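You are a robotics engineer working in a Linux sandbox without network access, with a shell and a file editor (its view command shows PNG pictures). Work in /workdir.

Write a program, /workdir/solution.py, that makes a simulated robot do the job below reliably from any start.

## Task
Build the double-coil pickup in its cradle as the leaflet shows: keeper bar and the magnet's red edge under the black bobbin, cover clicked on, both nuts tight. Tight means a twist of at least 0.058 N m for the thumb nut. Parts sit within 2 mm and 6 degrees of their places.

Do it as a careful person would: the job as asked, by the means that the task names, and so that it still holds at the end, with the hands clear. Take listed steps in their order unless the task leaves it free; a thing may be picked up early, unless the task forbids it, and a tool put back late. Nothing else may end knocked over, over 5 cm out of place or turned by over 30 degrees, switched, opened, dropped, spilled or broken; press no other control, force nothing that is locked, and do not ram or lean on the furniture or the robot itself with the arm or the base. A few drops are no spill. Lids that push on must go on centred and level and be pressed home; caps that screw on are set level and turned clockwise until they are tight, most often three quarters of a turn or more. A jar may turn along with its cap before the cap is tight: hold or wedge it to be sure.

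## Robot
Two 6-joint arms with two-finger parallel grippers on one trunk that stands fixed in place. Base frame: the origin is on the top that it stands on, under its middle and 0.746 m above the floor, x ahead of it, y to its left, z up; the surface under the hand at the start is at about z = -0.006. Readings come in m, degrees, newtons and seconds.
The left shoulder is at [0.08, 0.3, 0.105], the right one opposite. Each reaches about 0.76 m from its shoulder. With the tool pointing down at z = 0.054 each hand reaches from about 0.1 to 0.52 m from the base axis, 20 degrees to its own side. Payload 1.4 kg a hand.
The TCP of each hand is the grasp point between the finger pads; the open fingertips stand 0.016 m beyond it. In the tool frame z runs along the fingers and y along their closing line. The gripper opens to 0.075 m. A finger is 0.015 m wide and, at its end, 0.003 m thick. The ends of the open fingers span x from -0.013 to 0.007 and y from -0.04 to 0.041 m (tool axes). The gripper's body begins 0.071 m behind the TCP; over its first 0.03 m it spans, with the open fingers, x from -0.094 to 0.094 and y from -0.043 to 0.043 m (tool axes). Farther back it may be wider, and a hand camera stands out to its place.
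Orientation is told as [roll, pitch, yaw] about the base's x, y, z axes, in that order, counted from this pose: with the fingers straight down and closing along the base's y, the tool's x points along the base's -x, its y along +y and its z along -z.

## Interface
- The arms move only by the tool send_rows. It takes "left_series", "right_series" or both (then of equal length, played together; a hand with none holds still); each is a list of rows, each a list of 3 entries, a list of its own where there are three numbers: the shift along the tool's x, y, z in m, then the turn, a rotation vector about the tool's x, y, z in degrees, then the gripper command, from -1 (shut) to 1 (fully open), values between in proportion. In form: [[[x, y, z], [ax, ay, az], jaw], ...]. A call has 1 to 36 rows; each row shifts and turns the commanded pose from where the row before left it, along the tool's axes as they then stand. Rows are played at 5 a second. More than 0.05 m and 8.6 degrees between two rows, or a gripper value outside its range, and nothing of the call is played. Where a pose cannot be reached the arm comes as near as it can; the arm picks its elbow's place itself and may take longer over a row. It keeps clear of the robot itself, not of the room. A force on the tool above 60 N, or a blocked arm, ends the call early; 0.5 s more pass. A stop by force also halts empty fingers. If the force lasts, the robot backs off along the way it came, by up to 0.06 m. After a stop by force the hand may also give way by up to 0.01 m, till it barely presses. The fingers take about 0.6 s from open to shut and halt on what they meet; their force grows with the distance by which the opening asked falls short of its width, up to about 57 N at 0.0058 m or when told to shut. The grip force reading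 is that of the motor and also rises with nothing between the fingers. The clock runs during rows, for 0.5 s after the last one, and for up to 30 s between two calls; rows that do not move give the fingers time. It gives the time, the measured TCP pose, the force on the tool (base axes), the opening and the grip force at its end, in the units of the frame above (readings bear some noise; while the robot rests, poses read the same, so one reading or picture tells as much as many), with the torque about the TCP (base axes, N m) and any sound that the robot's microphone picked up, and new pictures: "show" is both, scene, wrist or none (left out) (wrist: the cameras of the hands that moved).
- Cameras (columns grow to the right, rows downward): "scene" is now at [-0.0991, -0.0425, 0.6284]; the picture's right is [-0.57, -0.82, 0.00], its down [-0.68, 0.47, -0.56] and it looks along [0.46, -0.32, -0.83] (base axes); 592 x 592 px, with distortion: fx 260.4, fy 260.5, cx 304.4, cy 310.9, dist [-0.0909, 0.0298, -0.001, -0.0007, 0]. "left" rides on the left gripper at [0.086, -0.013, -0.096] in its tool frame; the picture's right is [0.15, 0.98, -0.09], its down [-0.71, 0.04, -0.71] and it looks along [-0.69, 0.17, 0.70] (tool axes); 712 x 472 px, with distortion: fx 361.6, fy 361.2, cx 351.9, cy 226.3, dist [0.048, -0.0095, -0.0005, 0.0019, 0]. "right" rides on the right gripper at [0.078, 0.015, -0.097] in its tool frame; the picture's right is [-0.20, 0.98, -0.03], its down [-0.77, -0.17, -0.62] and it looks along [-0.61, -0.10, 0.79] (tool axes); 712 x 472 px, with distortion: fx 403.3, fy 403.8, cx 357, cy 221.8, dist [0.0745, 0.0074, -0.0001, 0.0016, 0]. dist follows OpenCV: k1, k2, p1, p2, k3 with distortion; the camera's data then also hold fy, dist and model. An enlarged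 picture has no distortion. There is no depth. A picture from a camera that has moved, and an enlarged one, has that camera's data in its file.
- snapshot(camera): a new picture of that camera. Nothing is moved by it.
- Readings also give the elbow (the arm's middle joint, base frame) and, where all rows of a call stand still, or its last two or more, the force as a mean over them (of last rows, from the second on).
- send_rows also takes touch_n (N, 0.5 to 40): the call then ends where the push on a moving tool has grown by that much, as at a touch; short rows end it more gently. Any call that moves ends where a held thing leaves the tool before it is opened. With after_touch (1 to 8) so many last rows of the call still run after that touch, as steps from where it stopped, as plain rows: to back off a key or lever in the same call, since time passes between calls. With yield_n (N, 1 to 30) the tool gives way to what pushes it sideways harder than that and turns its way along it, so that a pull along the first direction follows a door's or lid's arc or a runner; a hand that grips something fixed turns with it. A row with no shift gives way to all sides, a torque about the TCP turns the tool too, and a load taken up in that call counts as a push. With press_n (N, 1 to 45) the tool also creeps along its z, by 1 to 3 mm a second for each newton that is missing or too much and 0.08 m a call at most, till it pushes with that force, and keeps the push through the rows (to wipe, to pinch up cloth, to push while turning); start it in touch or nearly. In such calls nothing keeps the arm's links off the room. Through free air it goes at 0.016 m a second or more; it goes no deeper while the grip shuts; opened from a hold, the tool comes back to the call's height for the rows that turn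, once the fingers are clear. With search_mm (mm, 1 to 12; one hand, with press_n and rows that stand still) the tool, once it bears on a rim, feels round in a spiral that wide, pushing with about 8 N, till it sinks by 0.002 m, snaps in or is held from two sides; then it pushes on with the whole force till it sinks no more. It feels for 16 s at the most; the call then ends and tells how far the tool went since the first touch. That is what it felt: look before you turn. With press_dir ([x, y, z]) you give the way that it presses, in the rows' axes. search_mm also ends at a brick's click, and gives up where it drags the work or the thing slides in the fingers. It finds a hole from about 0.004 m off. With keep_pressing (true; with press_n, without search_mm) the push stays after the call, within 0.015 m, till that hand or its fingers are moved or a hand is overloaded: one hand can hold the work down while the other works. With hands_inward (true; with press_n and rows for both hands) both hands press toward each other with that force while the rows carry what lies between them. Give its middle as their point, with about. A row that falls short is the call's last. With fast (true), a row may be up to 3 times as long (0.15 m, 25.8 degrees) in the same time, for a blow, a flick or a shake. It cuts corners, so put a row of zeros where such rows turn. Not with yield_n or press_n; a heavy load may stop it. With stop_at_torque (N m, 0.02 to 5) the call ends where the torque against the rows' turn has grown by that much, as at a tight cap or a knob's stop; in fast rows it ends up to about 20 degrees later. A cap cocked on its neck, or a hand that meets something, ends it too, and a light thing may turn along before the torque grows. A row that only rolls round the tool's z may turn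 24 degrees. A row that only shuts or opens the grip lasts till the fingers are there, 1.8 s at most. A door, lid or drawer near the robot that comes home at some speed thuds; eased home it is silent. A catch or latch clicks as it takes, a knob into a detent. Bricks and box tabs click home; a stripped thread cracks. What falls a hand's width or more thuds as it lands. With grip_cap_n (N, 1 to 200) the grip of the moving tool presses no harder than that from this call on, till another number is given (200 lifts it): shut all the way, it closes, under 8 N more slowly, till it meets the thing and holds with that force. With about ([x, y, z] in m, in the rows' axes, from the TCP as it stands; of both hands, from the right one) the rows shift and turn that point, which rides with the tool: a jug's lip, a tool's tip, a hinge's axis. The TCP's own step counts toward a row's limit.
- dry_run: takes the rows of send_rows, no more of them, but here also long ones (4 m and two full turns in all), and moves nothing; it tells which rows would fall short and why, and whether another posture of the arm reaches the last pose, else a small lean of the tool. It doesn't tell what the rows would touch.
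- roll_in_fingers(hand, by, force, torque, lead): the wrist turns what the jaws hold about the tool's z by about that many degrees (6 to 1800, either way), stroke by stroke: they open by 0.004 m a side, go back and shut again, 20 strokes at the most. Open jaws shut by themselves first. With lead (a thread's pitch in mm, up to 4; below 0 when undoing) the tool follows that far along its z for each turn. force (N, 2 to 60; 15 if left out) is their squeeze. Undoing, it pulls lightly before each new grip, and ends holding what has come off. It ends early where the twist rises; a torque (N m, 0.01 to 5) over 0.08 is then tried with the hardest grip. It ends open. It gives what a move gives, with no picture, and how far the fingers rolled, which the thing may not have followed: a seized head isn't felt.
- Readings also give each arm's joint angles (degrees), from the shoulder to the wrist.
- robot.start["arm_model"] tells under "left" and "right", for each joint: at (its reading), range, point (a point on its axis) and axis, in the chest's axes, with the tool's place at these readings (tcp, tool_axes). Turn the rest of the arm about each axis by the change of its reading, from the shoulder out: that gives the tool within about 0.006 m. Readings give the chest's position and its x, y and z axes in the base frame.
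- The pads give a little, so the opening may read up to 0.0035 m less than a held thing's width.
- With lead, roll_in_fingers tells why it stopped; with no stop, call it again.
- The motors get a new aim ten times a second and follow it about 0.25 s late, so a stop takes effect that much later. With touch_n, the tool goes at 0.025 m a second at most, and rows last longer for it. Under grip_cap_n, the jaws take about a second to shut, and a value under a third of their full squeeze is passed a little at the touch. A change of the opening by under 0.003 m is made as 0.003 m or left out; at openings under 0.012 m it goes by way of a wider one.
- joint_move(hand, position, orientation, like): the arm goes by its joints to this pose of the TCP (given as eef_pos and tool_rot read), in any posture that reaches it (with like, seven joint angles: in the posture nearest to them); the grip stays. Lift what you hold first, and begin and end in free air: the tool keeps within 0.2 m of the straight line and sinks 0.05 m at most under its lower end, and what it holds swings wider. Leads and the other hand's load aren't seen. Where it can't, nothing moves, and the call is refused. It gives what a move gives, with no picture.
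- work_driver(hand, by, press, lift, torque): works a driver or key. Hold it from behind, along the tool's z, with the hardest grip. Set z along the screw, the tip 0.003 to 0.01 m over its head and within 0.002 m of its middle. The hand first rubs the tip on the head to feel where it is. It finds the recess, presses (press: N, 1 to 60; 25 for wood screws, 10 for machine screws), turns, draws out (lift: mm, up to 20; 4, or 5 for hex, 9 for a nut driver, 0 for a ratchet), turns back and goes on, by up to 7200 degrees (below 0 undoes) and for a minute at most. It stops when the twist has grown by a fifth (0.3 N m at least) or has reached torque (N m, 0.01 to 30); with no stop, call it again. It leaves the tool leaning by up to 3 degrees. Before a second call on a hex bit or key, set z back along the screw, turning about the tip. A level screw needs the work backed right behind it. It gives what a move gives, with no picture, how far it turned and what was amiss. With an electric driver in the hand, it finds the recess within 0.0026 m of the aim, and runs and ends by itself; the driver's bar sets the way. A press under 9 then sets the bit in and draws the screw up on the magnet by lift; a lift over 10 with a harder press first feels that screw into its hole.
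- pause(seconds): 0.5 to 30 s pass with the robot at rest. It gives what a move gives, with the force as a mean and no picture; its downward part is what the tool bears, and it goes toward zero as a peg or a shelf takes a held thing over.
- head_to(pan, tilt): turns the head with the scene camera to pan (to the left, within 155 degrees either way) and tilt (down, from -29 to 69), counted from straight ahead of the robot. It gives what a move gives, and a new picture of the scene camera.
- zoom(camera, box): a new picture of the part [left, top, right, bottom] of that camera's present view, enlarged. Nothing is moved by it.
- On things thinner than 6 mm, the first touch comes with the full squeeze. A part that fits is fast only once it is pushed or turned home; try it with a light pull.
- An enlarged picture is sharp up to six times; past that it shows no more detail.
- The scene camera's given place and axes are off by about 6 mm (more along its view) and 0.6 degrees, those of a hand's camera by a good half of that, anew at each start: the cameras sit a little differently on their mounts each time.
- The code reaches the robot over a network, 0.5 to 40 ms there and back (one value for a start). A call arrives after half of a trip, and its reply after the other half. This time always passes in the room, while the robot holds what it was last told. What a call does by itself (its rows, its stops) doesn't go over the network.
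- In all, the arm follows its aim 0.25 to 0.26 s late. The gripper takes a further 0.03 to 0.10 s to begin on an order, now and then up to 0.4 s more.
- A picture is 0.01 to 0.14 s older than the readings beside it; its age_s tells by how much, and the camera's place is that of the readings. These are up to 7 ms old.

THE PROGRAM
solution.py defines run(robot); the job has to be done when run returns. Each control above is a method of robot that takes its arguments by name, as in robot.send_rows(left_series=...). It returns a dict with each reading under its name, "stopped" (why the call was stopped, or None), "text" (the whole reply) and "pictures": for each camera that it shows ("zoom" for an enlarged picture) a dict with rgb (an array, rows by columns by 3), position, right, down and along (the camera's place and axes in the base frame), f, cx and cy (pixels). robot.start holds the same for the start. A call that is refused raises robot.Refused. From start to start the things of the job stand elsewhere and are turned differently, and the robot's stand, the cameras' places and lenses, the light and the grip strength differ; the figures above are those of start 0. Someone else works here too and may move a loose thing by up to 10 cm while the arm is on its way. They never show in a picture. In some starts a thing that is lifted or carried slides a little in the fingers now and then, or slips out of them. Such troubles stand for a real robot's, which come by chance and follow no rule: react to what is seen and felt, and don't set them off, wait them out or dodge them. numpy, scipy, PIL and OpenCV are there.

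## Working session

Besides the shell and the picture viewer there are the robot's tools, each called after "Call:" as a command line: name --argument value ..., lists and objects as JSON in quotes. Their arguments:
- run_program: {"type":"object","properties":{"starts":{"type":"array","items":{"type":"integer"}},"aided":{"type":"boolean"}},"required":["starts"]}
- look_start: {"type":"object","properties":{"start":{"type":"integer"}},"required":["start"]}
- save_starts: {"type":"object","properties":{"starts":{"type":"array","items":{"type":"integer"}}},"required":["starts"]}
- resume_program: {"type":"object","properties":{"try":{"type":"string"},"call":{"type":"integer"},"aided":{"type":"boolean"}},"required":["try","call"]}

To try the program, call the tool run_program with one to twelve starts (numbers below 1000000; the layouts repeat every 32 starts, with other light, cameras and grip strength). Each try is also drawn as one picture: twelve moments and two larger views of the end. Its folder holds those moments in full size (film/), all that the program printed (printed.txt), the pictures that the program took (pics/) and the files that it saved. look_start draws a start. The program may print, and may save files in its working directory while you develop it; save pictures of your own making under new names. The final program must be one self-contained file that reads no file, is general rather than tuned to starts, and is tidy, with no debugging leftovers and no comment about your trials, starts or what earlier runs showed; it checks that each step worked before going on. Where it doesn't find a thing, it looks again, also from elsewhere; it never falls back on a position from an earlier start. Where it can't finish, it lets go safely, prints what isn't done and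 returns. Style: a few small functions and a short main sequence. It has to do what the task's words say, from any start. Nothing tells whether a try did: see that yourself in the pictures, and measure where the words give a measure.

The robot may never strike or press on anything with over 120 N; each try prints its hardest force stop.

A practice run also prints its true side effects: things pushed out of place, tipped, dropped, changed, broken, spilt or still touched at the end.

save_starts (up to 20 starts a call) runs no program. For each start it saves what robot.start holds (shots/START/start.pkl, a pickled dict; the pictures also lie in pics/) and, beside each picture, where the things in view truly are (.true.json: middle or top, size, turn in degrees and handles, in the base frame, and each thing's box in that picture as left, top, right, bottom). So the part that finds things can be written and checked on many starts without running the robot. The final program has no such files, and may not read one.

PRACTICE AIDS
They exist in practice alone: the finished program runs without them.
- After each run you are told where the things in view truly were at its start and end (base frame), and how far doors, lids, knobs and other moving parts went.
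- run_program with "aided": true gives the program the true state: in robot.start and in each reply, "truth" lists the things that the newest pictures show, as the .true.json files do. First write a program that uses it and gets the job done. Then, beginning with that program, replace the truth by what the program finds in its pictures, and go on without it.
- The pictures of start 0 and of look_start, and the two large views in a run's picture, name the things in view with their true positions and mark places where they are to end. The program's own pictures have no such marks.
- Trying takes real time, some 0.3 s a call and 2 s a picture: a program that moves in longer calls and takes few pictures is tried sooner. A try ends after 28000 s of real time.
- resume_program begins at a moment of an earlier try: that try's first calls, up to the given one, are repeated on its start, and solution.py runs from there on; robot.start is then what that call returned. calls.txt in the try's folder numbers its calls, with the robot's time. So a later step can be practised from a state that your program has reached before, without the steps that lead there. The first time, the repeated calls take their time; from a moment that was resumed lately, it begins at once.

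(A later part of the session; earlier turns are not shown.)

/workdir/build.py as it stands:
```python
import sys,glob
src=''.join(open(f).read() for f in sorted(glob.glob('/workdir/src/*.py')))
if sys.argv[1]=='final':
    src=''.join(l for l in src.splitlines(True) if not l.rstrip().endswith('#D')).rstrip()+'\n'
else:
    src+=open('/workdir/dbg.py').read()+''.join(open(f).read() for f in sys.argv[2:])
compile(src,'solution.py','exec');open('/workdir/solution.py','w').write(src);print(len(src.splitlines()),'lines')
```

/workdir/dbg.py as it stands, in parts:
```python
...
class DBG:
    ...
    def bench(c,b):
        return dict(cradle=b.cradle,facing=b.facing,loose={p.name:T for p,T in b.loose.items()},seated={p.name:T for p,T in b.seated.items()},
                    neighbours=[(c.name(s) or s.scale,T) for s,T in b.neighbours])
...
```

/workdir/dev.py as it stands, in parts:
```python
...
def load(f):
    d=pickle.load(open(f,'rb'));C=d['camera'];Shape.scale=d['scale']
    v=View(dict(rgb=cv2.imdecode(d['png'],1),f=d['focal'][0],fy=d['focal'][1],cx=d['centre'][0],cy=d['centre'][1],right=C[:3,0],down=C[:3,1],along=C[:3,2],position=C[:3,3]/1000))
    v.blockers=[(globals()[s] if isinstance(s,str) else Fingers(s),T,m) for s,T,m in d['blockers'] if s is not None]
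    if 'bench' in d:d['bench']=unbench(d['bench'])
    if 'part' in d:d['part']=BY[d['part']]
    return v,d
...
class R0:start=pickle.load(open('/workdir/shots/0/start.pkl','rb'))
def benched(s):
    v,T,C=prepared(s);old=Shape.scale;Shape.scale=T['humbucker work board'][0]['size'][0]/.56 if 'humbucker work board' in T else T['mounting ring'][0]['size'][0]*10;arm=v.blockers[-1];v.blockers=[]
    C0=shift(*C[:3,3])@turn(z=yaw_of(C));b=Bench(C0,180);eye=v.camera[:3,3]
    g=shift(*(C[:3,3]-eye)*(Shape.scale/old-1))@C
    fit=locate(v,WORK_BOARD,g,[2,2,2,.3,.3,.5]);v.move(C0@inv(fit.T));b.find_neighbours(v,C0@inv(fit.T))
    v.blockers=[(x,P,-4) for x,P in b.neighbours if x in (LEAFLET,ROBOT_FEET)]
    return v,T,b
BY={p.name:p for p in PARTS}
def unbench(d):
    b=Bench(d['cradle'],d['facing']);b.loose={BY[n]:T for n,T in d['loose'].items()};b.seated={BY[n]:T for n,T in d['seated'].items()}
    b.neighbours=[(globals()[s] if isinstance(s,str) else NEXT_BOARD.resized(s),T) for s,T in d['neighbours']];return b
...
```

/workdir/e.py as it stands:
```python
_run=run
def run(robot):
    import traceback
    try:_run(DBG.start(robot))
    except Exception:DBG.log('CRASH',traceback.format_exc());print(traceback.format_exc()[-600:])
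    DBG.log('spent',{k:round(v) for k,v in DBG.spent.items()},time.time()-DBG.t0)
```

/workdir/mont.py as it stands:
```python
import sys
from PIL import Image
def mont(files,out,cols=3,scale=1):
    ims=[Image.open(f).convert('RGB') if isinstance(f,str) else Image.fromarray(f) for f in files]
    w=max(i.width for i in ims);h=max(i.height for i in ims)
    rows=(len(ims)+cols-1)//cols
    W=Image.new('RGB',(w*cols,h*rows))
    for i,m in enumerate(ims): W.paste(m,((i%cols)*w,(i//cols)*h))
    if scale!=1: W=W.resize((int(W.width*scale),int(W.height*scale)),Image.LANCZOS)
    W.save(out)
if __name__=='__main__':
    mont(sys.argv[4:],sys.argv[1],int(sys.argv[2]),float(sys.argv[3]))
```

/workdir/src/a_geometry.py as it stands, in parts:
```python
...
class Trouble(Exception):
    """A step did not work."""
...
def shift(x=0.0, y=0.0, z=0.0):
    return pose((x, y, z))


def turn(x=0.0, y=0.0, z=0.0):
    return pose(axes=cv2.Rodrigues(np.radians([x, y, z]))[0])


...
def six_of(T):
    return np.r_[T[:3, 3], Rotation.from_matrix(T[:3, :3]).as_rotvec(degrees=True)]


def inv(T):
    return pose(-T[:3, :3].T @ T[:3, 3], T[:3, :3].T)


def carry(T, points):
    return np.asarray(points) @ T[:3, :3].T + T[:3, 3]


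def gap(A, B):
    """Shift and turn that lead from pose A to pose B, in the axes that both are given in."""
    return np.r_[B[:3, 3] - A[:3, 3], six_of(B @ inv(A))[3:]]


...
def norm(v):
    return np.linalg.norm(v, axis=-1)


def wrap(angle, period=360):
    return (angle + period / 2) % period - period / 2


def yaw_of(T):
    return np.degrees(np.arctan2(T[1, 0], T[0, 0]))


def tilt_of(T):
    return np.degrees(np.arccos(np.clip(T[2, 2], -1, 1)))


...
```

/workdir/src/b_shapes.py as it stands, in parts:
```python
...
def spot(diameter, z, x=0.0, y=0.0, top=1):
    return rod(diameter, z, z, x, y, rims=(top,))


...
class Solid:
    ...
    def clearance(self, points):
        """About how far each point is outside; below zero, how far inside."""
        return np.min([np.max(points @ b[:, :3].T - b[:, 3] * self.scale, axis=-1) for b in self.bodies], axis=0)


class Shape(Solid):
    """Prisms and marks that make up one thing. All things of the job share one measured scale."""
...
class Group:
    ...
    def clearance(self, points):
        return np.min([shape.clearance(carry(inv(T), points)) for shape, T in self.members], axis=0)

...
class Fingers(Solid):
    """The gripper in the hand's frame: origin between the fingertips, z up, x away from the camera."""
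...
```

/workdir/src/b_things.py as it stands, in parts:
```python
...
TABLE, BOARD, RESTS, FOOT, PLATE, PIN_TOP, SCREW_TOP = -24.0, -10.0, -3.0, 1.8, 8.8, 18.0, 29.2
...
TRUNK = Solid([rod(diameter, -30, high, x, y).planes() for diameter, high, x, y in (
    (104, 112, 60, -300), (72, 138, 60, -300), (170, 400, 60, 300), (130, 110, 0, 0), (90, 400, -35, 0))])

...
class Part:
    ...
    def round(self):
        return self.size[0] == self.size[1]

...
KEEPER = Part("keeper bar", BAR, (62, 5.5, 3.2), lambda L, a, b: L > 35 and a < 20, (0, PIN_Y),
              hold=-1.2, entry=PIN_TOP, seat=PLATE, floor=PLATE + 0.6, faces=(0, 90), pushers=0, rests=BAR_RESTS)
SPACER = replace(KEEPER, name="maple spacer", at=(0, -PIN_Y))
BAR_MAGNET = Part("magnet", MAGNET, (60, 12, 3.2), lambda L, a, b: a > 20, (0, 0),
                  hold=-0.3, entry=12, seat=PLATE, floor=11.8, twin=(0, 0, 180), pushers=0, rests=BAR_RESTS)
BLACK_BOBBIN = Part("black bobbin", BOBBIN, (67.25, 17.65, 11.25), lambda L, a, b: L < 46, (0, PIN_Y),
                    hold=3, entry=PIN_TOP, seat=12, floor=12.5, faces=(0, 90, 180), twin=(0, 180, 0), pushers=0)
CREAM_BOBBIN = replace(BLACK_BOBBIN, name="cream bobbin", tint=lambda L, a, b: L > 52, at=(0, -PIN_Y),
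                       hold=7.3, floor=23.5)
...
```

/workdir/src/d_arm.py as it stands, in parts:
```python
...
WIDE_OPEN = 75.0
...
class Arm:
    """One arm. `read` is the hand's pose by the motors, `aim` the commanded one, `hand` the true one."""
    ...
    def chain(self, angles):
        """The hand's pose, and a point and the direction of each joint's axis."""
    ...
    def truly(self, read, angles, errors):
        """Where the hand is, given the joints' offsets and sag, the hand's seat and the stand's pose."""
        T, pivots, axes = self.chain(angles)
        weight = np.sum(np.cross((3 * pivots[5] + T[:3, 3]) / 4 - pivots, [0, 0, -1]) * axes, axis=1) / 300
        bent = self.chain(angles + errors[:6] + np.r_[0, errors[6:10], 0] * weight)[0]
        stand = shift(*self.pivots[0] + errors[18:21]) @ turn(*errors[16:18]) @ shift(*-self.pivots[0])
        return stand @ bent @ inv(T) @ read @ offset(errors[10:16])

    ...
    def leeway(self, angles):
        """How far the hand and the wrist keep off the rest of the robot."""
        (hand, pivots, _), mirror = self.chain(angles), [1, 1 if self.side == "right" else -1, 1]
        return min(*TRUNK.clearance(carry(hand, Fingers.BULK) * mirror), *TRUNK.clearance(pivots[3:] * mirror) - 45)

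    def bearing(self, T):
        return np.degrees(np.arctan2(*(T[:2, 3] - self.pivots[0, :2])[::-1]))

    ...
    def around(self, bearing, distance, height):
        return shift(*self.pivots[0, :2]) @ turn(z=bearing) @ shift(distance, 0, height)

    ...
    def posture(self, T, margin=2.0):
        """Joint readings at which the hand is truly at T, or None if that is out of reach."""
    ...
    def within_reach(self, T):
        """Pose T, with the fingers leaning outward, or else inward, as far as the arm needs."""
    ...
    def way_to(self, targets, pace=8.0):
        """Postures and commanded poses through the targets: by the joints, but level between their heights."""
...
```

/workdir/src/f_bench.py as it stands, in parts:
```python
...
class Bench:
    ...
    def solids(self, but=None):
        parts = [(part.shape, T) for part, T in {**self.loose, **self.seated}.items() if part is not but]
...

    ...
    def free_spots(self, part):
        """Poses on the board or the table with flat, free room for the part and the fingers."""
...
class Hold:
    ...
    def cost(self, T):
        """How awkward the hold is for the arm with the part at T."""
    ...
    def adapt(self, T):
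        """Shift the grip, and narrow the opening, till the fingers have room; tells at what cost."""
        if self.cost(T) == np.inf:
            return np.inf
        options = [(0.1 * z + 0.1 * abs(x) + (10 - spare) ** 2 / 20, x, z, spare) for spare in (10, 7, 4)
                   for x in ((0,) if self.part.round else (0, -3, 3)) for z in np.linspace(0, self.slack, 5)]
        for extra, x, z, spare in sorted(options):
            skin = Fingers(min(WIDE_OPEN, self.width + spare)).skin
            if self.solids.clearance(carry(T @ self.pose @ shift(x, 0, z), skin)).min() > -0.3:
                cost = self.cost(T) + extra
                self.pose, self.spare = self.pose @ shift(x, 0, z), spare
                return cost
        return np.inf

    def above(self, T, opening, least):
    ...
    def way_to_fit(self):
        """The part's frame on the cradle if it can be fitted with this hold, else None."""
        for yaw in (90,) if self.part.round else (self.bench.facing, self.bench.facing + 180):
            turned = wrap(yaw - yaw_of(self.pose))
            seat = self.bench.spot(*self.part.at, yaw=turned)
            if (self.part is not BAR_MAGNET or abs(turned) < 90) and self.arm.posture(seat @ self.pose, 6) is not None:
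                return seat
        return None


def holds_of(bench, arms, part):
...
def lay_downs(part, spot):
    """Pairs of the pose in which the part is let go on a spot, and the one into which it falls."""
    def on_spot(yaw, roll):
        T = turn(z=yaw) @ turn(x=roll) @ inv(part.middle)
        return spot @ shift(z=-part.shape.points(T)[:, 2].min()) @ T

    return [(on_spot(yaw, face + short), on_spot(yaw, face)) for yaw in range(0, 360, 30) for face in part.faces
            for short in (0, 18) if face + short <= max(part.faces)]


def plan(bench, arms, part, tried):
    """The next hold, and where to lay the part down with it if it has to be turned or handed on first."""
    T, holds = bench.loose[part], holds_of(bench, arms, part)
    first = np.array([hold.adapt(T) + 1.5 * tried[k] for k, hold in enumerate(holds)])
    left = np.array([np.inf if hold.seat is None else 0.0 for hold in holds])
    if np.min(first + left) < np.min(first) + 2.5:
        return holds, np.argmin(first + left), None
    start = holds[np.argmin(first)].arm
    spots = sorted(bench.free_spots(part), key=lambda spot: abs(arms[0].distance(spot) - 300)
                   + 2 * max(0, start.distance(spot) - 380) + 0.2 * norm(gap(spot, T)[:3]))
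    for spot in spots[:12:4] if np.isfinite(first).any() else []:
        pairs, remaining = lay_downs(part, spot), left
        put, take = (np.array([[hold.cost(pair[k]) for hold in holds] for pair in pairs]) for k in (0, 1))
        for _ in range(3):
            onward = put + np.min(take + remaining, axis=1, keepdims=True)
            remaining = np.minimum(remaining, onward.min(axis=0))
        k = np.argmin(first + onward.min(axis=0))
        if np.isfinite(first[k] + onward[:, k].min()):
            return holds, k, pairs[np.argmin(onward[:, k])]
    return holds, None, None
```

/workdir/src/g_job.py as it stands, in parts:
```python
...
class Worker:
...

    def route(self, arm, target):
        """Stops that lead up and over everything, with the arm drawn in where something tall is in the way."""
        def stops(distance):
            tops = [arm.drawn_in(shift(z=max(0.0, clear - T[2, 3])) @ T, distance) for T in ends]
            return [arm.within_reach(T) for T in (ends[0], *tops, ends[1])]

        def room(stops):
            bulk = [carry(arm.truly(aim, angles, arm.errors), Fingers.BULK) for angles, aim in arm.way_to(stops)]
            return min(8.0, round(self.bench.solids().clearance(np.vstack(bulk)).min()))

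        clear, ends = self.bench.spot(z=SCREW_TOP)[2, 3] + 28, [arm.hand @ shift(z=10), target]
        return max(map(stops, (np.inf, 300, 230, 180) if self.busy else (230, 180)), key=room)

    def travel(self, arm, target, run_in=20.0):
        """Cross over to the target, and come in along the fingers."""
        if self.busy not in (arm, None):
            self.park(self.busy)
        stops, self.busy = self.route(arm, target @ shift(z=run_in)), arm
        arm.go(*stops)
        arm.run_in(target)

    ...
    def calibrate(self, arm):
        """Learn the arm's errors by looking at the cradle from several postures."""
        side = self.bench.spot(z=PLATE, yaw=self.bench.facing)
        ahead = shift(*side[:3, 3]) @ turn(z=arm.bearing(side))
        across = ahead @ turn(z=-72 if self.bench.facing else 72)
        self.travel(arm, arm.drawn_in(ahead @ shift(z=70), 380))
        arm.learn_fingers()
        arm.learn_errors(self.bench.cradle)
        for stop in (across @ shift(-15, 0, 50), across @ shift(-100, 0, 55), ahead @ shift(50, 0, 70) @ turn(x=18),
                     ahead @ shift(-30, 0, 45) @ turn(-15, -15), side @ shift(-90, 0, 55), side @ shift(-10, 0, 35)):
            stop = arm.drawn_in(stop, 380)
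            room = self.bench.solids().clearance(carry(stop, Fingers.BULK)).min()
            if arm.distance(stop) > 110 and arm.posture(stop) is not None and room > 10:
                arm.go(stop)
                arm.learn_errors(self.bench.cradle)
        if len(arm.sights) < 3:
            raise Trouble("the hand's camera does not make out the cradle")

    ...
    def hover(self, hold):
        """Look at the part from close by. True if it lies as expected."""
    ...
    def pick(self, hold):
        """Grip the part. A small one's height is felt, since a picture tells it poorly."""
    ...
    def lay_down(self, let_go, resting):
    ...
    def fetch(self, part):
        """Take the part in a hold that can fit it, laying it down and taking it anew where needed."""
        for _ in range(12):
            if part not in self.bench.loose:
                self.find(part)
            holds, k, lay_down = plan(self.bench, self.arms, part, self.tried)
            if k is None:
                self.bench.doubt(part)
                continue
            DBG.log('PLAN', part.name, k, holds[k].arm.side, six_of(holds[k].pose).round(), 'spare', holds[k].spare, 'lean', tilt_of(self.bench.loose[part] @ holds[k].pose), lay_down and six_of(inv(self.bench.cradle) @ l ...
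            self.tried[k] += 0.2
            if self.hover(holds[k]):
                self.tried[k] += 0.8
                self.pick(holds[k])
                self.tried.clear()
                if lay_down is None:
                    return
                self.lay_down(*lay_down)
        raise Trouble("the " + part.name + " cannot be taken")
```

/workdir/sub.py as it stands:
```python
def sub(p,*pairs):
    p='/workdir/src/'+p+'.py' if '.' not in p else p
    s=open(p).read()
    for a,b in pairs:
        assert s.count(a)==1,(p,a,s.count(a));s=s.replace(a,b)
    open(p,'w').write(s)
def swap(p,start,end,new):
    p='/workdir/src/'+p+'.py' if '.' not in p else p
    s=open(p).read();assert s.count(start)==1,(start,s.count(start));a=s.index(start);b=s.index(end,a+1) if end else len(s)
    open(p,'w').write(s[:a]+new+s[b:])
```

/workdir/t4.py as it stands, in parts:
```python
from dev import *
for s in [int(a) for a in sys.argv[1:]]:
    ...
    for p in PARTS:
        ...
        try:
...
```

```bash
cd /workdir && ./P <<'E'
from sub import *
swap('g_job','    def route(self','    def travel(','''    def route(self, arm, target):
        """Stops that lead up and over everything, with the arm drawn in where something tall is in the way."""
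        def over(T, distance):
            roll = np.clip(wrap(yaw_of(T) - arm.bearing(T)), -105, 105)
            height = max(T[2, 3], self.bench.spot(z=SCREW_TOP)[2, 3] + 28)
            return arm.around(arm.bearing(T), min(distance, arm.distance(T)), height) @ turn(z=roll)

        start, routes = arm.hand @ shift(z=10), {}
        for distance in (np.inf, 300, 230, 180) if self.busy else (230, 180):
            with suppress(Trouble):
                stops = [arm.within_reach(T) for T in (start, over(start, distance), over(target, distance), target)]
                bulk = [carry(arm.truly(aim, angles, arm.errors), Fingers.BULK) for angles, aim in arm.way_to(stops)]
                routes.setdefault(min(8, round(self.bench.solids().clearance(np.vstack(bulk)).min())), stops)
        if not routes:
            raise Trouble("a place is out of reach")
        return routes[max(routes)]

''')
sub('g_job',('''            self.tried[k] += 0.2
            if self.hover(holds[k]):
                self.tried[k] += 0.8
                self.pick(holds[k])
                self.tried.clear()
                if lay_down is None:
                    return
                self.lay_down(*lay_down)
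''','''            self.tried[k] += 1
            if not self.hover(holds[k]):
                self.tried[k] -= 0.8
                continue
            self.pick(holds[k])
            self.tried.clear()
            if lay_down is None:
                return
            self.lay_down(*lay_down)
'''),('if arm.distance(stop) > 110 and arm.posture(stop) is not None and room > 10:','if arm.distance(stop) > 110 and arm.posture(stop, 6) is not None and room > 10:'))
sub('f_bench',('''            seat = self.bench.spot(*self.part.at, yaw=turned)
            if (self.part is not BAR_MAGNET or abs(turned) < 90) and self.arm.posture(seat @ self.pose, 6) is not None:
                return seat
''','''            in_reach = self.arm.posture(self.bench.spot(*self.part.at, SCREW_TOP, yaw), 4) is not None
            if in_reach and (self.part is not BAR_MAGNET or abs(turned) < 90):
                return self.bench.spot(*self.part.at, yaw=turned)
'''))
E
./P <<'E'
from dev import *
a=Arm(R0,'right')
for z in (25,50,90):
    print(z,[min(r for r in range(80,200,2) if a.posture(a.around(0,r,z)@turn(z=roll),m) is not None) for m in (6,2) for roll in (0,50,100)])
for r in (160,220,300,400,450,500):
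    print(r,[max([b for b in range(40,120,1) if all(a.posture(a.around(c,r,20)@turn(z=roll),m) is not None for c in (b-6,b-3,b))],default=None) for m in (6,) for roll in (0,50,100,-50,-100)])
E
ls tmp/loose*; time python3 t4.py 33 34 35 43 45 46 48 49 50 56 62
```

```text
25 [152, 106, 122, 124, 80, 84]
50 [136, 82, 100, 80, 80, 80]
90 [80, 86, 120, 80, 80, 92]
160 [77, 119, 119, 94, 119]
220 [75, 67, 67, 79, 70]
300 [75, 69, 69, 70, 69]
400 [82, 81, 76, 79, 86]
450 [None, 119, 119, 119, 119]
500 [None, None, None, None, None]
tmp/loose32.pkl
tmp/loose33.pkl
tmp/loose34.pkl
tmp/loose35.pkl
tmp/loose37.pkl
tmp/loose43.pkl
tmp/loose44.pkl
tmp/loose45.pkl
tmp/loose46.pkl
tmp/loose48.pkl
tmp/loose49.pkl
tmp/loose50.pkl
tmp/loose56.pkl
tmp/loose62.pkl
34 black bobbin [389.  -7.] tilt 90 27.8s r52 lean 0 sp 10 -> [-218.  -15.] tilt 90 lean 0 | r48 lean 36 sp 10 -> [-216.  -21.] tilt 18 lean 36 | r0 lean 0 sp 10
35 black bobbin [416. -26.] tilt 180 21.6s r62 lean 0 sp 10 -> [155.  39.] tilt 180 lean 0 | r58 lean 36 sp 10 -> [151.  41.] tilt 108 lean 36 | r48 lean 36 sp 10 -> [154.  40.] tilt 18 lean 36 | r0 lean 0 sp 10Traceback (most recent call last):
  File "/workdir/t4.py", line 10, in <module>
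    holds,k,lay=plan(b,arms,p,Counter());h=holds[k]
                                           ~~~~~^^^
TypeError: list indices must be integers or slices, not NoneType

real	1m31.837s
user	1m35.178s
sys	0m0.324s
```

```bash
cd /workdir && ./P <<'E'
from sub import *
sub('b_things',('(130, 110, 0, 0), (90, 400, -35, 0))])','(124, 72, 0, 0), (80, 95, 0, 0),\n    (90, 400, -35, 0))])'))
sub('d_arm',('''        (hand, pivots, _), mirror = self.chain(angles), [1, 1 if self.side == "right" else -1, 1]
        return min(*TRUNK.clearance(carry(hand, Fingers.BULK) * mirror), *TRUNK.clearance(pivots[3:] * mirror) - 45)
''','''        (hand, pivots, _), mirror = self.chain(angles), [1, 1 if self.side == "right" else -1, 1]
        spine = np.vstack([np.linspace(pivots[2], pivots[3], 6), pivots[4:]])
        return min(*TRUNK.clearance(carry(hand, Fingers.BULK) * mirror), *TRUNK.clearance(spine * mirror) - 45)
'''),('the hand and the wrist keep off','the hand and the forearm keep off'))
sub('t4.py',('holds,k,lay=plan(b,arms,p,Counter());h=holds[k]','holds,k,lay=plan(b,arms,p,Counter())\n                if k is None:raise Trouble("no way")\n                h=holds[k]'))
E
nproc; time (python3 t4.py 35 43 45 46 48 & python3 t4.py 49 50 56 62 44 32 37; wait)
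```

```text
2
50 black bobbin [307.  93.] tilt 0 8.3s r2 lean 18 sp 10 -> [-151. -173.] tilt 18 lean 25 | r0 lean 0 sp 10
35 black bobbin [416. -26.] tilt 180 23.6s r62 lean 0 sp 10 -> [155.  39.] tilt 180 lean 0 | r58 lean 36 sp 10 -> [151.  41.] tilt 108 lean 36 | r48 lean 36 sp 10 -> [154.  40.] tilt 18 lean 36 | r0 lean 0 sp 10
56 black bobbin [377. 141.] tilt 25 11.1s l111 lean 25 sp 10 -> [-153. -152.] tilt 18 lean 18 | r0 lean 0 sp 10
43 black bobbin [376. 184.] tilt 90 26.8s no way
56 cream bobbin [261. 144.] tilt 90 30.4s no way
62 black bobbin [216. 150.] tilt 0 7.5s r2 lean 18 sp 10 -> [ -95. -153.] tilt 18 lean 25 | r0 lean 0 sp 10
62 cream bobbin [ 14. 150.] tilt 0 12.6s l109 lean 18 sp 10 -> [ -96. -151.] tilt 18 lean 0 | r4 lean 18 sp 10 -> [ -94. -151.] tilt 0 lean 18 | r0 lean 0 sp 10
46 black bobbin [135. 142.] tilt 90 24.6s no way
44 black bobbin [514. -91.] tilt 0 7.4s r2 lean 18 sp 10 -> [119.  40.] tilt 0 lean 18 | r0 lean 0 sp 10
46 cream bobbin [224. 208.] tilt 0 8.4s l64 lean 0 sp 10 -> [ -77. -153.] tilt 0 lean 0 | r1 lean 0 sp 10
46 cover [ 167. -219.] tilt 0 1.9s r4 lean 18 sp 10 -> [ -19. -173.] tilt 0 lean 18 | r0 lean 0 sp 10
37 cover [ 300. -278.] tilt 0 2.8s r5 lean 18 sp 10 -> [-222.   40.] tilt 0 lean 18 | r1 lean 0 sp 10
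48 cream bobbin [377.  99.] tilt 0 7.9s r5 lean 18 sp 10 -> [-150. -172.] tilt 0 lean 18 | r1 lean 0 sp 10
real	2m2.763s
user	3m54.584s
sys	0m0.749s
```

```bash
cd /workdir && ./P <<'E'
from dev import *
for s,p in ((43,BLACK_BOBBIN),(56,CREAM_BOBBIN),(46,BLACK_BOBBIN)):
    v,T,b=benched(s);b.loose={BY[n]:P for n,P in pickle.load(open(f'tmp/loose{s}.pkl','rb')).items()};arms=[Arm(R0,'right'),Arm(R0,'left')]
    pickle.dump((DBG.bench(b),Shape.scale),open(f'tmp/bench{s}.pkl','wb'))
    T=b.loose[p];print(s,six_of(T).round())
    for k,h in enumerate(holds_of(b,arms,p)):
        hand=T@h.pose;lean=tilt_of(hand)
        if lean>39:continue
        room=h.solids.clearance(carry(hand,Fingers.BULK));q=h.arm.posture(hand,-10)
        if q is None:continue
        print('  ',k,h.arm.side,'lean %.0f room %.0f'%(lean,room.min()),Fingers.BULK[room.argmin()],'lee %.0f'%h.arm.leeway(q),q.round(),'%.1f %.1f'%(h.cost(T),h.adapt(T)))
E
```

```text
43 [376. 184.  -1.  59.  83.  84.]
   17 right lean 18 room -34 [85. 66. 80.] lee 152 [ 48.  70.  26.  75.  74. 120.] inf inf
   21 right lean 36 room -33 [40. 66. 80.] lee 146 [ 44.  58.  59.  47.  58. 119.] inf inf
   27 right lean 14 room -8 [45. 45. 34.] lee 117 [ 55.  64.  38.  67.  98. 125.] inf inf
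   57 right lean 36 room 8 [-95.   12.5  88. ] lee 112 [ 61.  57.  50.  44. 113.  35.] 2.0 2.0
   78 left lean 0 room -13 [ -8. -66.  80.] lee 134 [ 13.  15. 115.  50.  90. 123.] inf inf
   79 left lean 0 room -22 [85. 66. 80.] lee 141 [ 25.  26.  99.  55.  90. -45.] inf inf
   81 left lean 18 room -34 [85. 66. 80.] lee 125 [ 30.  40.  83.  71. 102. -39.] inf inf
   82 left lean 18 room -11 [ -8. -66.  80.] lee 112 [  4.  10. 126.  36.  74. 115.] inf inf
   83 left lean 18 room -11 [40. 66. 80.] lee 135 [ 18.  15. 113.  40.  76. -51.] inf inf
   85 left lean 36 room -33 [40. 66. 80.] lee 138 [ 34.  56.  64.  91. 111. -31.] inf inf
   86 left lean 36 room -11 [ 85. -66.  80.] lee 103 [ -4.  12. 135.  22.  56. 109.] inf inf
   87 left lean 36 room -7 [40. 66. 80.] lee 108 [  9.   8. 125.  27.  59. -56.] inf inf
   88 left lean 14 room -36 [ -8. -66.  80.] lee 138 [ 10.  26. 103.  63.  83. 119.] inf inf
   89 left lean 14 room -44 [85. 66. 80.] lee 135 [ 21.  36.  87.  68.  81. -50.] inf inf
   90 left lean 14 room 4 [45. 45. 34.] lee 105 [ 18.   7. 129.  33.  99. 127.] inf inf
   91 left lean 14 room -8 [45. 45. 34.] lee 123 [ 30.  20. 112.  39. 101. -41.] inf inf
   113 left lean 36 room -43 [ 40. -66.  80.] lee 152 [ 8. 61. 54. 97. 74. 23.] inf inf
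   115 left lean 18 room -55 [ 85. -66.  80.] lee 116 [11. 43. 78. 75. 81. 30.] inf inf
   117 left lean 0 room -48 [ 95. -45.  70.] lee 139 [15. 27. 97. 55. 90. 35.] inf inf
   119 left lean 18 room -15 [ 95. -45.  70.] lee 136 [ 21.  14. 115.  37. 102.  39.] inf inf
   120 left lean 36 room -7 [95.  0. 70.] lee 77 [  41.    6.  144.   11.  121. -125.] inf inf
   121 left lean 36 room 8 [-95.   12.5  88. ] lee 107 [ 28.   5. 130.  19. 116.  42.] inf inf
56 [261. 144.  -1.  89.  16.  16.]
   16 right lean 18 room 21 [57. 45. 43.] lee 94 [ 66.  46.  66.  55. 103.  44.] 1.5 3.6
   17 right lean 18 room 8 [ 45.  -22.5  34. ] lee 68 [  75.   35.   91.   44.  104. -127.] inf inf
   20 right lean 36 room 22 [-95. -25.  88.] lee 73 [ 72.  34.  89.  32. 117.  45.] 1.8 3.9
   21 right lean 36 room -8 [ 45.   -33.75  34.  ] lee 35 [  80.   32.  106.   22.  120. -126.] inf inf
   24 right lean 14 room 3 [ 45. -45.  34.] lee 125 [58. 52. 59. 60. 79. 38.] inf inf
   27 right lean 14 room 1 [ 45. -45.  34.] lee 50 [  72.   59.   47.   86.   99. -127.] inf inf
   48 right lean 36 room -1 [-95.  25.  88.] lee 120 [ 59.  35.  89.  32.  62. -46.] inf inf
   49 right lean 36 room -7 [70. 45. 52.] lee 122 [ 50.  33. 105.  22.  59. 126.] inf inf
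   50 right lean 18 room 20 [45.   11.25 34.  ] lee 90 [ 64.  46.  66.  56.  77. -45.] 1.3 inf
   51 right lean 18 room 9 [45. 45. 34.] lee 104 [ 56.  35.  90.  44.  75. 127.] inf inf
   78 left lean 0 room 6 [57. 45. 43.] lee 113 [ 31.   9. 122.  49.  90.  51.] 2.9 inf
   79 left lean 0 room 10 [ 45. -45.  34.] lee 110 [  48.   -1.  133.   48.   90. -112.] 2.8 inf
   80 left lean 18 room 21 [57. 45. 43.] lee 94 [ 41.  -1. 131.  41. 106.  60.] 2.7 4.8
   81 left lean 18 room 8 [ 45.  -22.5  34. ] lee 69 [  60.   -2.  139.   40.  108. -100.] 3.1 5.2
   82 left lean 18 room 3 [57. 45. 43.] lee 125 [ 23.  22. 111.  60.  78.  42.] inf inf
   83 left lean 18 room 21 [ 45.   -33.75  34.  ] lee 117 [  36.    7.  123.   60.   75. -125.] inf inf
   84 left lean 36 room 22 [-95. -25.  88.] lee 73 [ 53.  -5. 138.  35. 124.  70.] inf inf
   85 left lean 36 room -8 [ 45.   -33.75  34.  ] lee 35 [ 72.   5. 143.  34. 126. -87.] inf inf
   86 left lean 36 room -7 [57.   11.25 43.  ] lee 133 [18. 37. 99. 74. 68. 33.] inf inf
   88 left lean 14 room 3 [ 45. -45.  34.] lee 123 [ 35.  20. 112.  60.  98.  57.] inf inf
   89 left lean 14 room 3 [45. 45. 34.] lee 117 [  51.   13.  122.   59.   94. -108.] inf inf
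   90 left lean 14 room -4 [70. 45. 52.] lee 105 [ 25.   2. 134.  34.  80.  46.] inf inf
   91 left lean 14 room 1 [ 45. -45.  34.] lee 77 [  43.  -11.  146.   33.   84. -115.] inf inf
   113 left lean 36 room -7 [70. 45. 52.] lee 123 [ 49.  44.  86.  83. 102. -17.] inf inf
   115 left lean 18 room 9 [45. 45. 34.] lee 133 [ 47.  28. 103.  66.  97. -22.] 2.6 inf
   117 left lean 0 room 23 [45. 45. 34.] lee 107 [ 43.  12. 119.  49.  90. -27.] 2.2 inf
   119 left lean 18 room 28 [-95.    18.75  88.  ] lee 84 [ 37.  -3. 134.  34.  80. -31.] 2.4 inf
   120 left lean 36 room -7 [57. 45. 43.] lee 31 [ 11. -16. 163.  13.  60. 127.] inf inf
   121 left lean 36 room -0 [-80.  -12.5  88. ] lee 71 [ 28. -16. 149.  18.  67. -35.] inf inf
46 [135. 142.   4.  72. -66. -65.]
   15 right lean 0 room 6 [45. 45. 34.] lee -33 [ 82.  56.  47.  77.  90. -13.] inf inf
   19 right lean 18 room 20 [45. 45. 34.] lee 8 [ 81.  34.  84.  44.  86. -14.] 1.5 1.5
   23 right lean 36 room 9 [-95. -25.  88.] lee 40 [ 79.  21. 110.  14.  81. -13.] 2.1 2.1
   27 right lean 14 room 3 [ 45. -45.  34.] lee -12 [ 78.  63.  37.  84.  77. -18.] inf inf
   48 right lean 36 room 21 [-95.  25.  88.] lee -5 [ 90.  39.  79.  59. 126.  84.] inf inf
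   49 right lean 36 room -3 [ 85. -66.  80.] lee -45 [100.  45.  81.  57. 126. -84.] inf inf
   50 right lean 18 room 31 [ 45. -45.  34.] lee 5 [ 83.  40.  74.  62. 108.  77.] 1.3 1.3
   51 right lean 18 room 6 [ 45. -45.  34.] lee -14 [ 94.  41.  80.  59. 108. -91.] inf inf
   52 right lean 0 room 21 [ 45. -45.  34.] lee 22 [76. 46. 65. 69. 90. 71.] 1.3 1.3
   53 right lean 0 room 6 [ 45. -45.  34.] lee -7 [ 87.  41.  75.  65.  90. -98.] inf inf
   54 right lean 18 room 6 [57. 45. 43.] lee 35 [70. 56. 52. 80. 74. 64.] inf inf
   55 right lean 18 room 20 [ 45.   -33.75  34.  ] lee 13 [  80.   45.   66.   74.   73. -106.] 1.5 1.5
   57 right lean 36 room 8 [-95. -25.  88.] lee 18 [  73.   55.   51.   89.   57. -117.] inf inf
   78 left lean 0 room 12 [-105.   -12.5  130. ] lee 17 [ 70.  -7. 137.  50.  90. -15.] 2.5 2.5
   80 left lean 18 room -7 [-105.  -25.  130.] lee -14 [ 65. -27. 150.  40.  84. -19.] inf inf
   82 left lean 18 room 9 [57. 45. 43.] lee 17 [ 73.  12. 123.  62.  94. -11.] 2.9 2.9
   84 left lean 36 room -9 [-105.  -25.  130.] lee -22 [ 55. -49. 162.  35.  73. -25.] inf inf
   85 left lean 36 room -23 [70. 45. 52.] lee -29 [ 16. -60. 173.  52.  57. 116.] inf inf
   86 left lean 36 room -5 [95. 45. 70.] lee 14 [ 75.  30. 111.  75.  96.  -8.] inf inf
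   88 left lean 14 room 10 [ 85. -66.  80.] lee 6 [ 81.  -7. 140.  45. 104.  -4.] 2.5 inf
   90 left lean 14 room 4 [45. 45. 34.] lee 31 [ 60.  -0. 134.  51.  77. -25.] inf inf
   112 left lean 36 room 21 [-95.  25.  88.] lee 33 [ 90. -17. 146.  55. 126.  96.] inf inf
   113 left lean 36 room -3 [ 85. -66.  80.] lee -7 [113.   2. 146.  51. 121. -57.] inf inf
   114 left lean 18 room 31 [ 45. -45.  34.] lee 43 [ 70. -20. 145.  50. 107.  75.] 2.4 2.4
   115 left lean 18 room 6 [ 45. -45.  34.] lee 12 [100. -14. 148.  50. 107. -75.] 2.9 2.9
   116 left lean 0 room 21 [ 45. -45.  34.] lee 52 [ 54. -12. 141.  51.  90.  59.] 2.2 2.2
   117 left lean 0 room 6 [ 45. -45.  34.] lee 22 [ 82. -19. 146.  53.  90. -93.] 2.8 2.8
   118 left lean 18 room 6 [57. 45. 43.] lee 66 [ 42.   2. 135.  56.  77.  46.] 2.9 2.9
   119 left lean 18 room 20 [ 45.   -33.75  34.  ] lee 43 [  63.  -14.  142.   60.   73. -113.] inf inf
   120 left lean 36 room -6 [95. 45. 70.] lee 83 [ 35.  19. 127.  64.  68.  34.] inf inf
```

```bash
cd /workdir && ./P <<'E'
from sub import *
sub('f_bench',('''    spots = sorted(bench.free_spots(part), key=lambda spot: abs(arms[0].distance(spot) - 300)
                   + 2 * max(0, start.distance(spot) - 380) + 0.2 * norm(gap(spot, T)[:3]))
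    for spot in spots[:12:4] if np.isfinite(first).any() else []:
        pairs, remaining = lay_downs(part, spot), left
''','''    spots = sorted(bench.free_spots(part), key=lambda spot: abs(arms[0].distance(spot) - 300)
                   + 2 * max(0, start.distance(spot) - 380) + 0.2 * norm(gap(spot, T)[:3]))
    while spots and np.isfinite(first).any():
        pairs, remaining = lay_downs(part, spots[0]), left
        spots = [spot for spot in spots if norm(gap(spot, spots[0])[:3]) > 45]
'''))
E
time (python3 t4.py 43 46 33 & python3 t4.py 56 ; wait)
```

```text
56 black bobbin [377. 141.] tilt 25 10.8s l111 lean 25 sp 10 -> [-153. -152.] tilt 18 lean 18 | r0 lean 0 sp 10
56 cream bobbin [261. 144.] tilt 90 68.6s l80 lean 18 sp 4 -> [-206.  -33.] tilt 90 lean 18 | r49 lean 36 sp 10 -> [-150. -153.] tilt 18 lean 36 | r1 lean 0 sp 10
43 black bobbin [376. 184.] tilt 90 193.3s r57 lean 36 sp 10 -> [ -14. -158.] tilt 108 lean 18 | r19 lean 18 sp 10 -> [ -14. -158.] tilt 90 lean 18 | r19 lean 18 sp 10 -> [ -14. -158.] tilt 90 lean 18 | r19 lean 18 sp 10 -> [ -14. -158.] tilt 90 lean 18 | r19 lean 18 sp 10 -> [ -14. -158.] tilt 90 lean 18
46 black bobbin [135. 142.] tilt 90 55.6s no way
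46 cream bobbin [224. 208.] tilt 0 8.7s l64 lean 0 sp 10 -> [ -77. -153.] tilt 0 lean 0 | r1 lean 0 sp 10
46 cover [ 167. -219.] tilt 0 2.1s r4 lean 18 sp 10 -> [ -19. -173.] tilt 0 lean 18 | r0 lean 0 sp 10
real	4m36.300s
user	6m4.236s
sys	0m0.468s
```

```bash
cd /workdir && cat > t6.py <<'E'
from dev import *
for s in map(int,sys.argv[1:]):
    p=CREAM_BOBBIN if s==56 else BLACK_BOBBIN
    d,Shape.scale=pickle.load(open(f'tmp/bench{s}.pkl','rb'));b=unbench(d);arms=[Arm(R0,'right'),Arm(R0,'left')];a=arms[0]
    print(s,six_of(b.cradle).round(),Shape.scale)
    for q in (KEEPER,SPACER,BAR_MAGNET):b.loose.pop(q,None)
    hs=holds_of(b,arms[:1],p)
    for spot in b.free_spots(p):
        pairs=lay_downs(p,spot);ok=[]
        for k in (48,49,50,51):
            take=[round(yaw_of(inv(spot)@P[1])) for P in pairs if abs(tilt_of(P[0])-90)<1 and hs[k].cost(P[1])<99]
            ad=[round(yaw_of(inv(spot)@P[1])) for P in pairs if abs(tilt_of(P[0])-90)<1 and copy.copy(hs[k]).adapt(P[1])<99]
            put=[round(yaw_of(inv(spot)@P[1])) for P in pairs if tilt_of(P[1])<1 and hs[k].cost(P[0])<99]
            ok.append((len(take),len(ad),len(put)))
        print('  ',((inv(b.cradle)@spot)[:2,3]/Shape.scale).round(),'r%.0f b%.0f'%(a.distance(spot),a.bearing(spot)),ok[:2])
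E
python3 t6.py 43 46
```

```text
43 [ 332. -114.   14.    0.    0.  -77.] 0.9857142857142857
   [-220. -180.] r362 b82 [(1, 1, 0), (0, 0, 1)]
   [-220. -160.] r370 b79 [(2, 2, 0), (0, 0, 2)]
   [-220.    0.] r456 b61 [(6, 6, 0), (0, 0, 6)]
   [-220.   20.] r470 b59 [(6, 6, 0), (0, 0, 6)]
   [-220.   40.] r484 b57 [(6, 6, 0), (0, 0, 6)]
   [-200. -180.] r344 b81 [(2, 2, 0), (0, 0, 2)]
   [-200. -160.] r352 b78 [(2, 2, 0), (0, 0, 2)]
   [-180. -180.] r326 b79 [(2, 2, 0), (0, 0, 2)]
   [-180. -160.] r334 b76 [(1, 1, 0), (0, 0, 1)]
   [-160. -180.] r308 b78 [(1, 1, 0), (0, 0, 1)]
   [-160. -160.] r316 b75 [(1, 1, 0), (0, 0, 1)]
   [-140. -200.] r282 b80 [(0, 0, 0), (0, 0, 0)]
   [-140. -180.] r290 b76 [(2, 2, 0), (0, 0, 2)]
   [-140. -160.] r299 b73 [(1, 1, 0), (0, 0, 1)]
   [-120. -200.] r263 b78 [(2, 2, 0), (0, 0, 2)]
   [-120. -180.] r272 b74 [(2, 2, 0), (0, 0, 2)]
   [-120. -160.] r282 b71 [(3, 3, 0), (0, 0, 3)]
   [-100. -200.] r246 b76 [(1, 1, 0), (0, 0, 1)]
   [-100. -180.] r255 b72 [(3, 3, 0), (0, 0, 3)]
   [-100. -160.] r266 b69 [(4, 4, 0), (0, 0, 4)]
   [ -80. -220.] r219 b79 [(1, 1, 0), (0, 0, 1)]
   [ -80. -200.] r228 b74 [(2, 2, 0), (0, 0, 2)]
   [ -80. -180.] r238 b70 [(4, 4, 0), (0, 0, 4)]
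   [ -80. -160.] r249 b66 [(4, 4, 0), (0, 0, 4)]
   [ -60. -220.] r202 b76 [(2, 2, 2), (2, 2, 2)]
   [ -60. -200.] r211 b72 [(3, 3, 0), (0, 0, 3)]
   [ -60. -180.] r222 b67 [(3, 3, 0), (0, 0, 3)]
   [ -60. -160.] r234 b63 [(3, 2, 2), (2, 1, 3)]
   [ -40. -220.] r184 b74 [(3, 3, 2), (2, 2, 3)]
   [ -40. -200.] r194 b69 [(3, 3, 0), (0, 0, 3)]
   [ -40. -180.] r206 b64 [(3, 3, 0), (0, 0, 3)]
   [ -40. -160.] r219 b60 [(3, 1, 2), (2, 0, 3)]
   [ -20. -200.] r179 b65 [(3, 3, 0), (0, 0, 3)]
   [ -20. -180.] r191 b60 [(2, 2, 2), (2, 2, 2)]
   [ -20. -160.] r205 b56 [(3, 1, 2), (2, 0, 3)]
   [   0. -180.] r177 b56 [(3, 3, 2), (2, 2, 3)]
   [   0. -160.] r192 b52 [(2, 2, 2), (2, 1, 2)]
   [  20. -180.] r164 b51 [(3, 3, 2), (2, 1, 3)]
   [  20. -160.] r180 b47 [(2, 2, 2), (2, 1, 2)]
   [  40. -180.] r153 b45 [(2, 2, 2), (2, 1, 2)]
   [  40. -160.] r170 b42 [(3, 3, 1), (1, 1, 3)]
   [  60. -180.] r143 b39 [(1, 1, 1), (1, 1, 1)]
   [  60. -160.] r161 b36 [(2, 2, 1), (1, 1, 2)]
   [  80. -180.] r136 b31 [(1, 1, 1), (1, 1, 1)]
   [  80. -160.] r155 b29 [(3, 3, 1), (1, 1, 3)]
   [ 100. -200.] r112 b25 [(0, 0, 0), (0, 0, 0)]
   [ 100. -180.] r131 b23 [(0, 0, 1), (1, 1, 0)]
   [ 100. -160.] r150 b22 [(2, 2, 1), (1, 1, 2)]
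   [ 120. -200.] r109 b14 [(0, 0, 1), (1, 1, 0)]
   [ 120. -180.] r129 b14 [(0, 0, 2), (2, 2, 0)]
   [ 120. -160.] r149 b14 [(1, 1, 2), (2, 2, 1)]
   [ 140. -200.] r110 b4 [(0, 0, 1), (1, 1, 0)]
   [ 140. -180.] r130 b5 [(0, 0, 1), (1, 1, 0)]
   [ 140. -160.] r149 b6 [(1, 1, 3), (3, 3, 1)]
   [ 160. -200.] r115 b-6 [(0, 0, 1), (1, 1, 0)]
   [ 160. -180.] r134 b-3 [(2, 2, 1), (1, 1, 2)]
   [ 160. -160.] r153 b-1 [(2, 2, 3), (3, 3, 2)]
   [ 180. -200.] r123 b-14 [(0, 0, 1), (1, 1, 0)]
   [ 180. -180.] r140 b-11 [(1, 1, 1), (1, 1, 1)]
   [ 180. -160.] r159 b-8 [(3, 3, 3), (3, 3, 3)]
   [ 200. -220.] r117 b-27 [(0, 0, 2), (2, 2, 0)]
   [ 200. -200.] r133 b-22 [(0, 0, 2), (2, 2, 0)]
   [ 200. -180.] r149 b-18 [(1, 1, 3), (3, 3, 1)]
   [ 200. -160.] r167 b-14 [(3, 3, 3), (3, 3, 3)]
   [ 220. -220.] r131 b-34 [(0, 0, 3), (3, 3, 0)]
   [ 220. -200.] r145 b-28 [(2, 2, 3), (3, 3, 2)]
   [ 220. -180.] r160 b-24 [(2, 2, 3), (3, 3, 2)]
   [ 220. -160.] r177 b-20 [(2, 2, 3), (3, 3, 2)]
46 [279. -54.  18.   0.   0. -81.] 0.9589285714285714
   [-220. -220.] r421 b93 [(2, 2, 0), (0, 0, 2)]
   [-220. -200.] r423 b90 [(2, 2, 0), (0, 0, 2)]
   [-220. -180.] r427 b88 [(2, 2, 0), (0, 0, 2)]
   [-220. -160.] r431 b85 [(1, 1, 0), (0, 0, 1)]
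   [-200. -180.] r408 b87 [(1, 1, 0), (0, 0, 1)]
   [-200. -160.] r412 b85 [(1, 1, 0), (0, 0, 1)]
   [-180. -160.] r394 b84 [(1, 1, 0), (0, 0, 1)]
   [-160. -160.] r375 b83 [(2, 2, 0), (0, 0, 2)]
   [-140. -160.] r357 b82 [(2, 2, 0), (0, 0, 2)]
   [-120. -160.] r339 b82 [(2, 2, 0), (0, 0, 2)]
   [-100. -160.] r320 b81 [(1, 1, 0), (0, 0, 1)]
   [ -80. -160.] r302 b79 [(2, 2, 0), (0, 0, 2)]
   [ -60. -160.] r284 b78 [(2, 2, 0), (0, 0, 2)]
   [ -40. -180.] r260 b80 [(3, 3, 0), (0, 0, 3)]
   [ -40. -160.] r266 b77 [(3, 3, 0), (0, 0, 3)]
   [ -20. -180.] r242 b79 [(2, 2, 0), (0, 0, 2)]
   [ -20. -160.] r249 b75 [(2, 2, 0), (0, 0, 2)]
   [   0. -180.] r224 b77 [(3, 3, 0), (0, 0, 2)]
   [   0. -160.] r232 b73 [(3, 3, 0), (0, 0, 2)]
   [  20. -220.] r194 b86 [(2, 2, 0), (0, 0, 1)]
   [  20. -200.] r199 b80 [(2, 2, 0), (0, 0, 1)]
   [  20. -180.] r206 b75 [(2, 2, 0), (0, 0, 2)]
   [  20. -160.] r214 b71 [(2, 2, 0), (0, 0, 1)]
   [  40. -220.] r175 b84 [(3, 3, 1), (1, 0, 2)]
   [  40. -200.] r181 b78 [(2, 2, 0), (0, 0, 2)]
   [  40. -180.] r189 b73 [(3, 3, 0), (0, 0, 2)]
   [  40. -160.] r198 b68 [(3, 3, 0), (0, 0, 2)]
   [  60. -160.] r182 b65 [(3, 3, 0), (0, 0, 3)]
```

```bash
cd /workdir && ./P <<'E'
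from sub import *
sub('f_bench',('''    return [(on_spot(yaw, face + short), on_spot(yaw, face)) for yaw in range(0, 360, 30) for face in part.faces
            for short in (0, 18) if face + short <= max(part.faces)]
''','''    tipping = np.degrees(np.arctan2(*part.size[1:]))
    return [(on_spot(yaw, face + short), on_spot(yaw, face)) for yaw in range(0, 360, 30) for face in part.faces
            for short in (0, 18, 36) if face + short <= max(part.faces) and short < 0.66 * abs(face - tipping)]
'''),
('''        put, take = (np.array([[hold.cost(pair[k]) for hold in holds] for pair in pairs]) for k in (0, 1))
''','''        put = np.array([[hold.cost(a) + norm(gap(a, b)[3:]) / 100 for hold in holds] for a, b in pairs])
        take = np.array([[copy.copy(hold).adapt(b) for hold in plain] for _, b in pairs])
'''),
('''    T, holds = bench.loose[part], holds_of(bench, arms, part)
''','''    T, plain = bench.loose[part], holds_of(bench, arms, part)
    holds = [copy.copy(hold) for hold in plain]
'''),
('''        for extra, x, z, spare in sorted(options):
            skin = Fingers(min(WIDE_OPEN, self.width + spare)).skin
            if self.solids.clearance(carry(T @ self.pose @ shift(x, 0, z), skin)).min() > -0.3:
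                cost = self.cost(T) + extra
                self.pose, self.spare = self.pose @ shift(x, 0, z), spare
                return cost
        return np.inf
''','''        for extra, x, z, spare in sorted(options):
            skin = Fingers(min(WIDE_OPEN, self.width + spare)).skin
            if self.solids.clearance(carry(T @ self.pose @ shift(x, 0, z), skin)).min() > -0.3:
                self.pose, self.spare = self.pose @ shift(x, 0, z), spare
                return cost + extra
        return np.inf
'''),
('''        if self.cost(T) == np.inf:
            return np.inf
''','''        cost = self.cost(T)
        if cost == np.inf:
            return cost
'''))
E
time (python3 t4.py 43 33 35 & python3 t4.py 46 56 ; wait)
```

```text
46 black bobbin [135. 142.] tilt 90 28.6s r52 lean 0 sp 10 -> [ -82. -153.] tilt 90 lean 0 | r48 lean 36 sp 10 -> [ -75. -151.] tilt 36 lean 18 | r1 lean 0 sp 10
46 cream bobbin [224. 208.] tilt 0 14.6s l64 lean 0 sp 10 -> [ -77. -153.] tilt 0 lean 0 | r1 lean 0 sp 10
46 cover [ 167. -219.] tilt 0 3.2s r4 lean 18 sp 10 -> [ -19. -173.] tilt 0 lean 18 | r0 lean 0 sp 10
43 black bobbin [376. 184.] tilt 90 50.2s r57 lean 36 sp 10 -> [-133. -160.] tilt 108 lean 18 | r51 lean 18 sp 10 -> [-135. -159.] tilt 36 lean 36 | r1 lean 0 sp 10
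56 black bobbin [377. 141.] tilt 25 22.9s l111 lean 25 sp 10 -> [-153. -152.] tilt 18 lean 18 | r0 lean 0 sp 10
56 cream bobbin [261. 144.] tilt 90 47.4s r16 lean 18 sp 4 -> [-152. -157.] tilt 90 lean 18 | r51 lean 18 sp 10 -> [-149. -153.] tilt 36 lean 36 | r1 lean 0 sp 10
35 black bobbin [416. -26.] tilt 180 72.3s r62 lean 0 sp 10 -> [155.  39.] tilt 180 lean 0 | r58 lean 36 sp 10 -> [151.  41.] tilt 108 lean 36 | r48 lean 36 sp 10 -> [158.  39.] tilt 36 lean 18 | r1 lean 0 sp 10
real	2m21.824s
user	4m28.585s
sys	0m0.987s
```

```bash
cd /workdir
python3 build.py dev e.py
```

```text
1661 lines
```

Call:
run_program --starts '[65,77,67,72]' --aided true

```text
start 65: the simulator could not run this start; take another

start 77: the simulator could not run this start; take another

start 67: the simulator could not run this start; take another

start 72: the simulator could not run this start; take another
```

```bash
cd /workdir; ls runs | tail -6; ls runs/033* 2>/dev/null | head; df -h /workdir /tmp | cat; free -m; ps aux --sort=-%cpu | head -5 | cut -c1-200
```

```text
030_start73
030_start76
030_start77
030_start81
031_start67
032_start67
Filesystem      Size  Used Avail Use% Mounted on
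/dev/vda        252G  3.9G   78G   5% /
/dev/vda        252G  3.9G   78G   5% /
               total        used        free      shared  buff/cache   available
Mem:            3984         326        3632          13         255        3658
Swap:              0           0           0
USER       PID %CPU %MEM    VSZ   RSS TTY      STAT START   TIME COMMAND
root       714  0.2  0.0      0     0 ?        I    12:18   1:08 [kdamond.0]
root         1  0.2  0.3  66492 14140 ?        S<Ll 12:10   1:06 /process_api --firecracker-init --addr 0.0.0.0:2024 --max-ws-buffer-size 32768 --block-local-connections --log-vsock-port 5002 --contro
root        43  0.0  0.0      0     0 ?        SN   12:10   0:03 [khugepaged]
```

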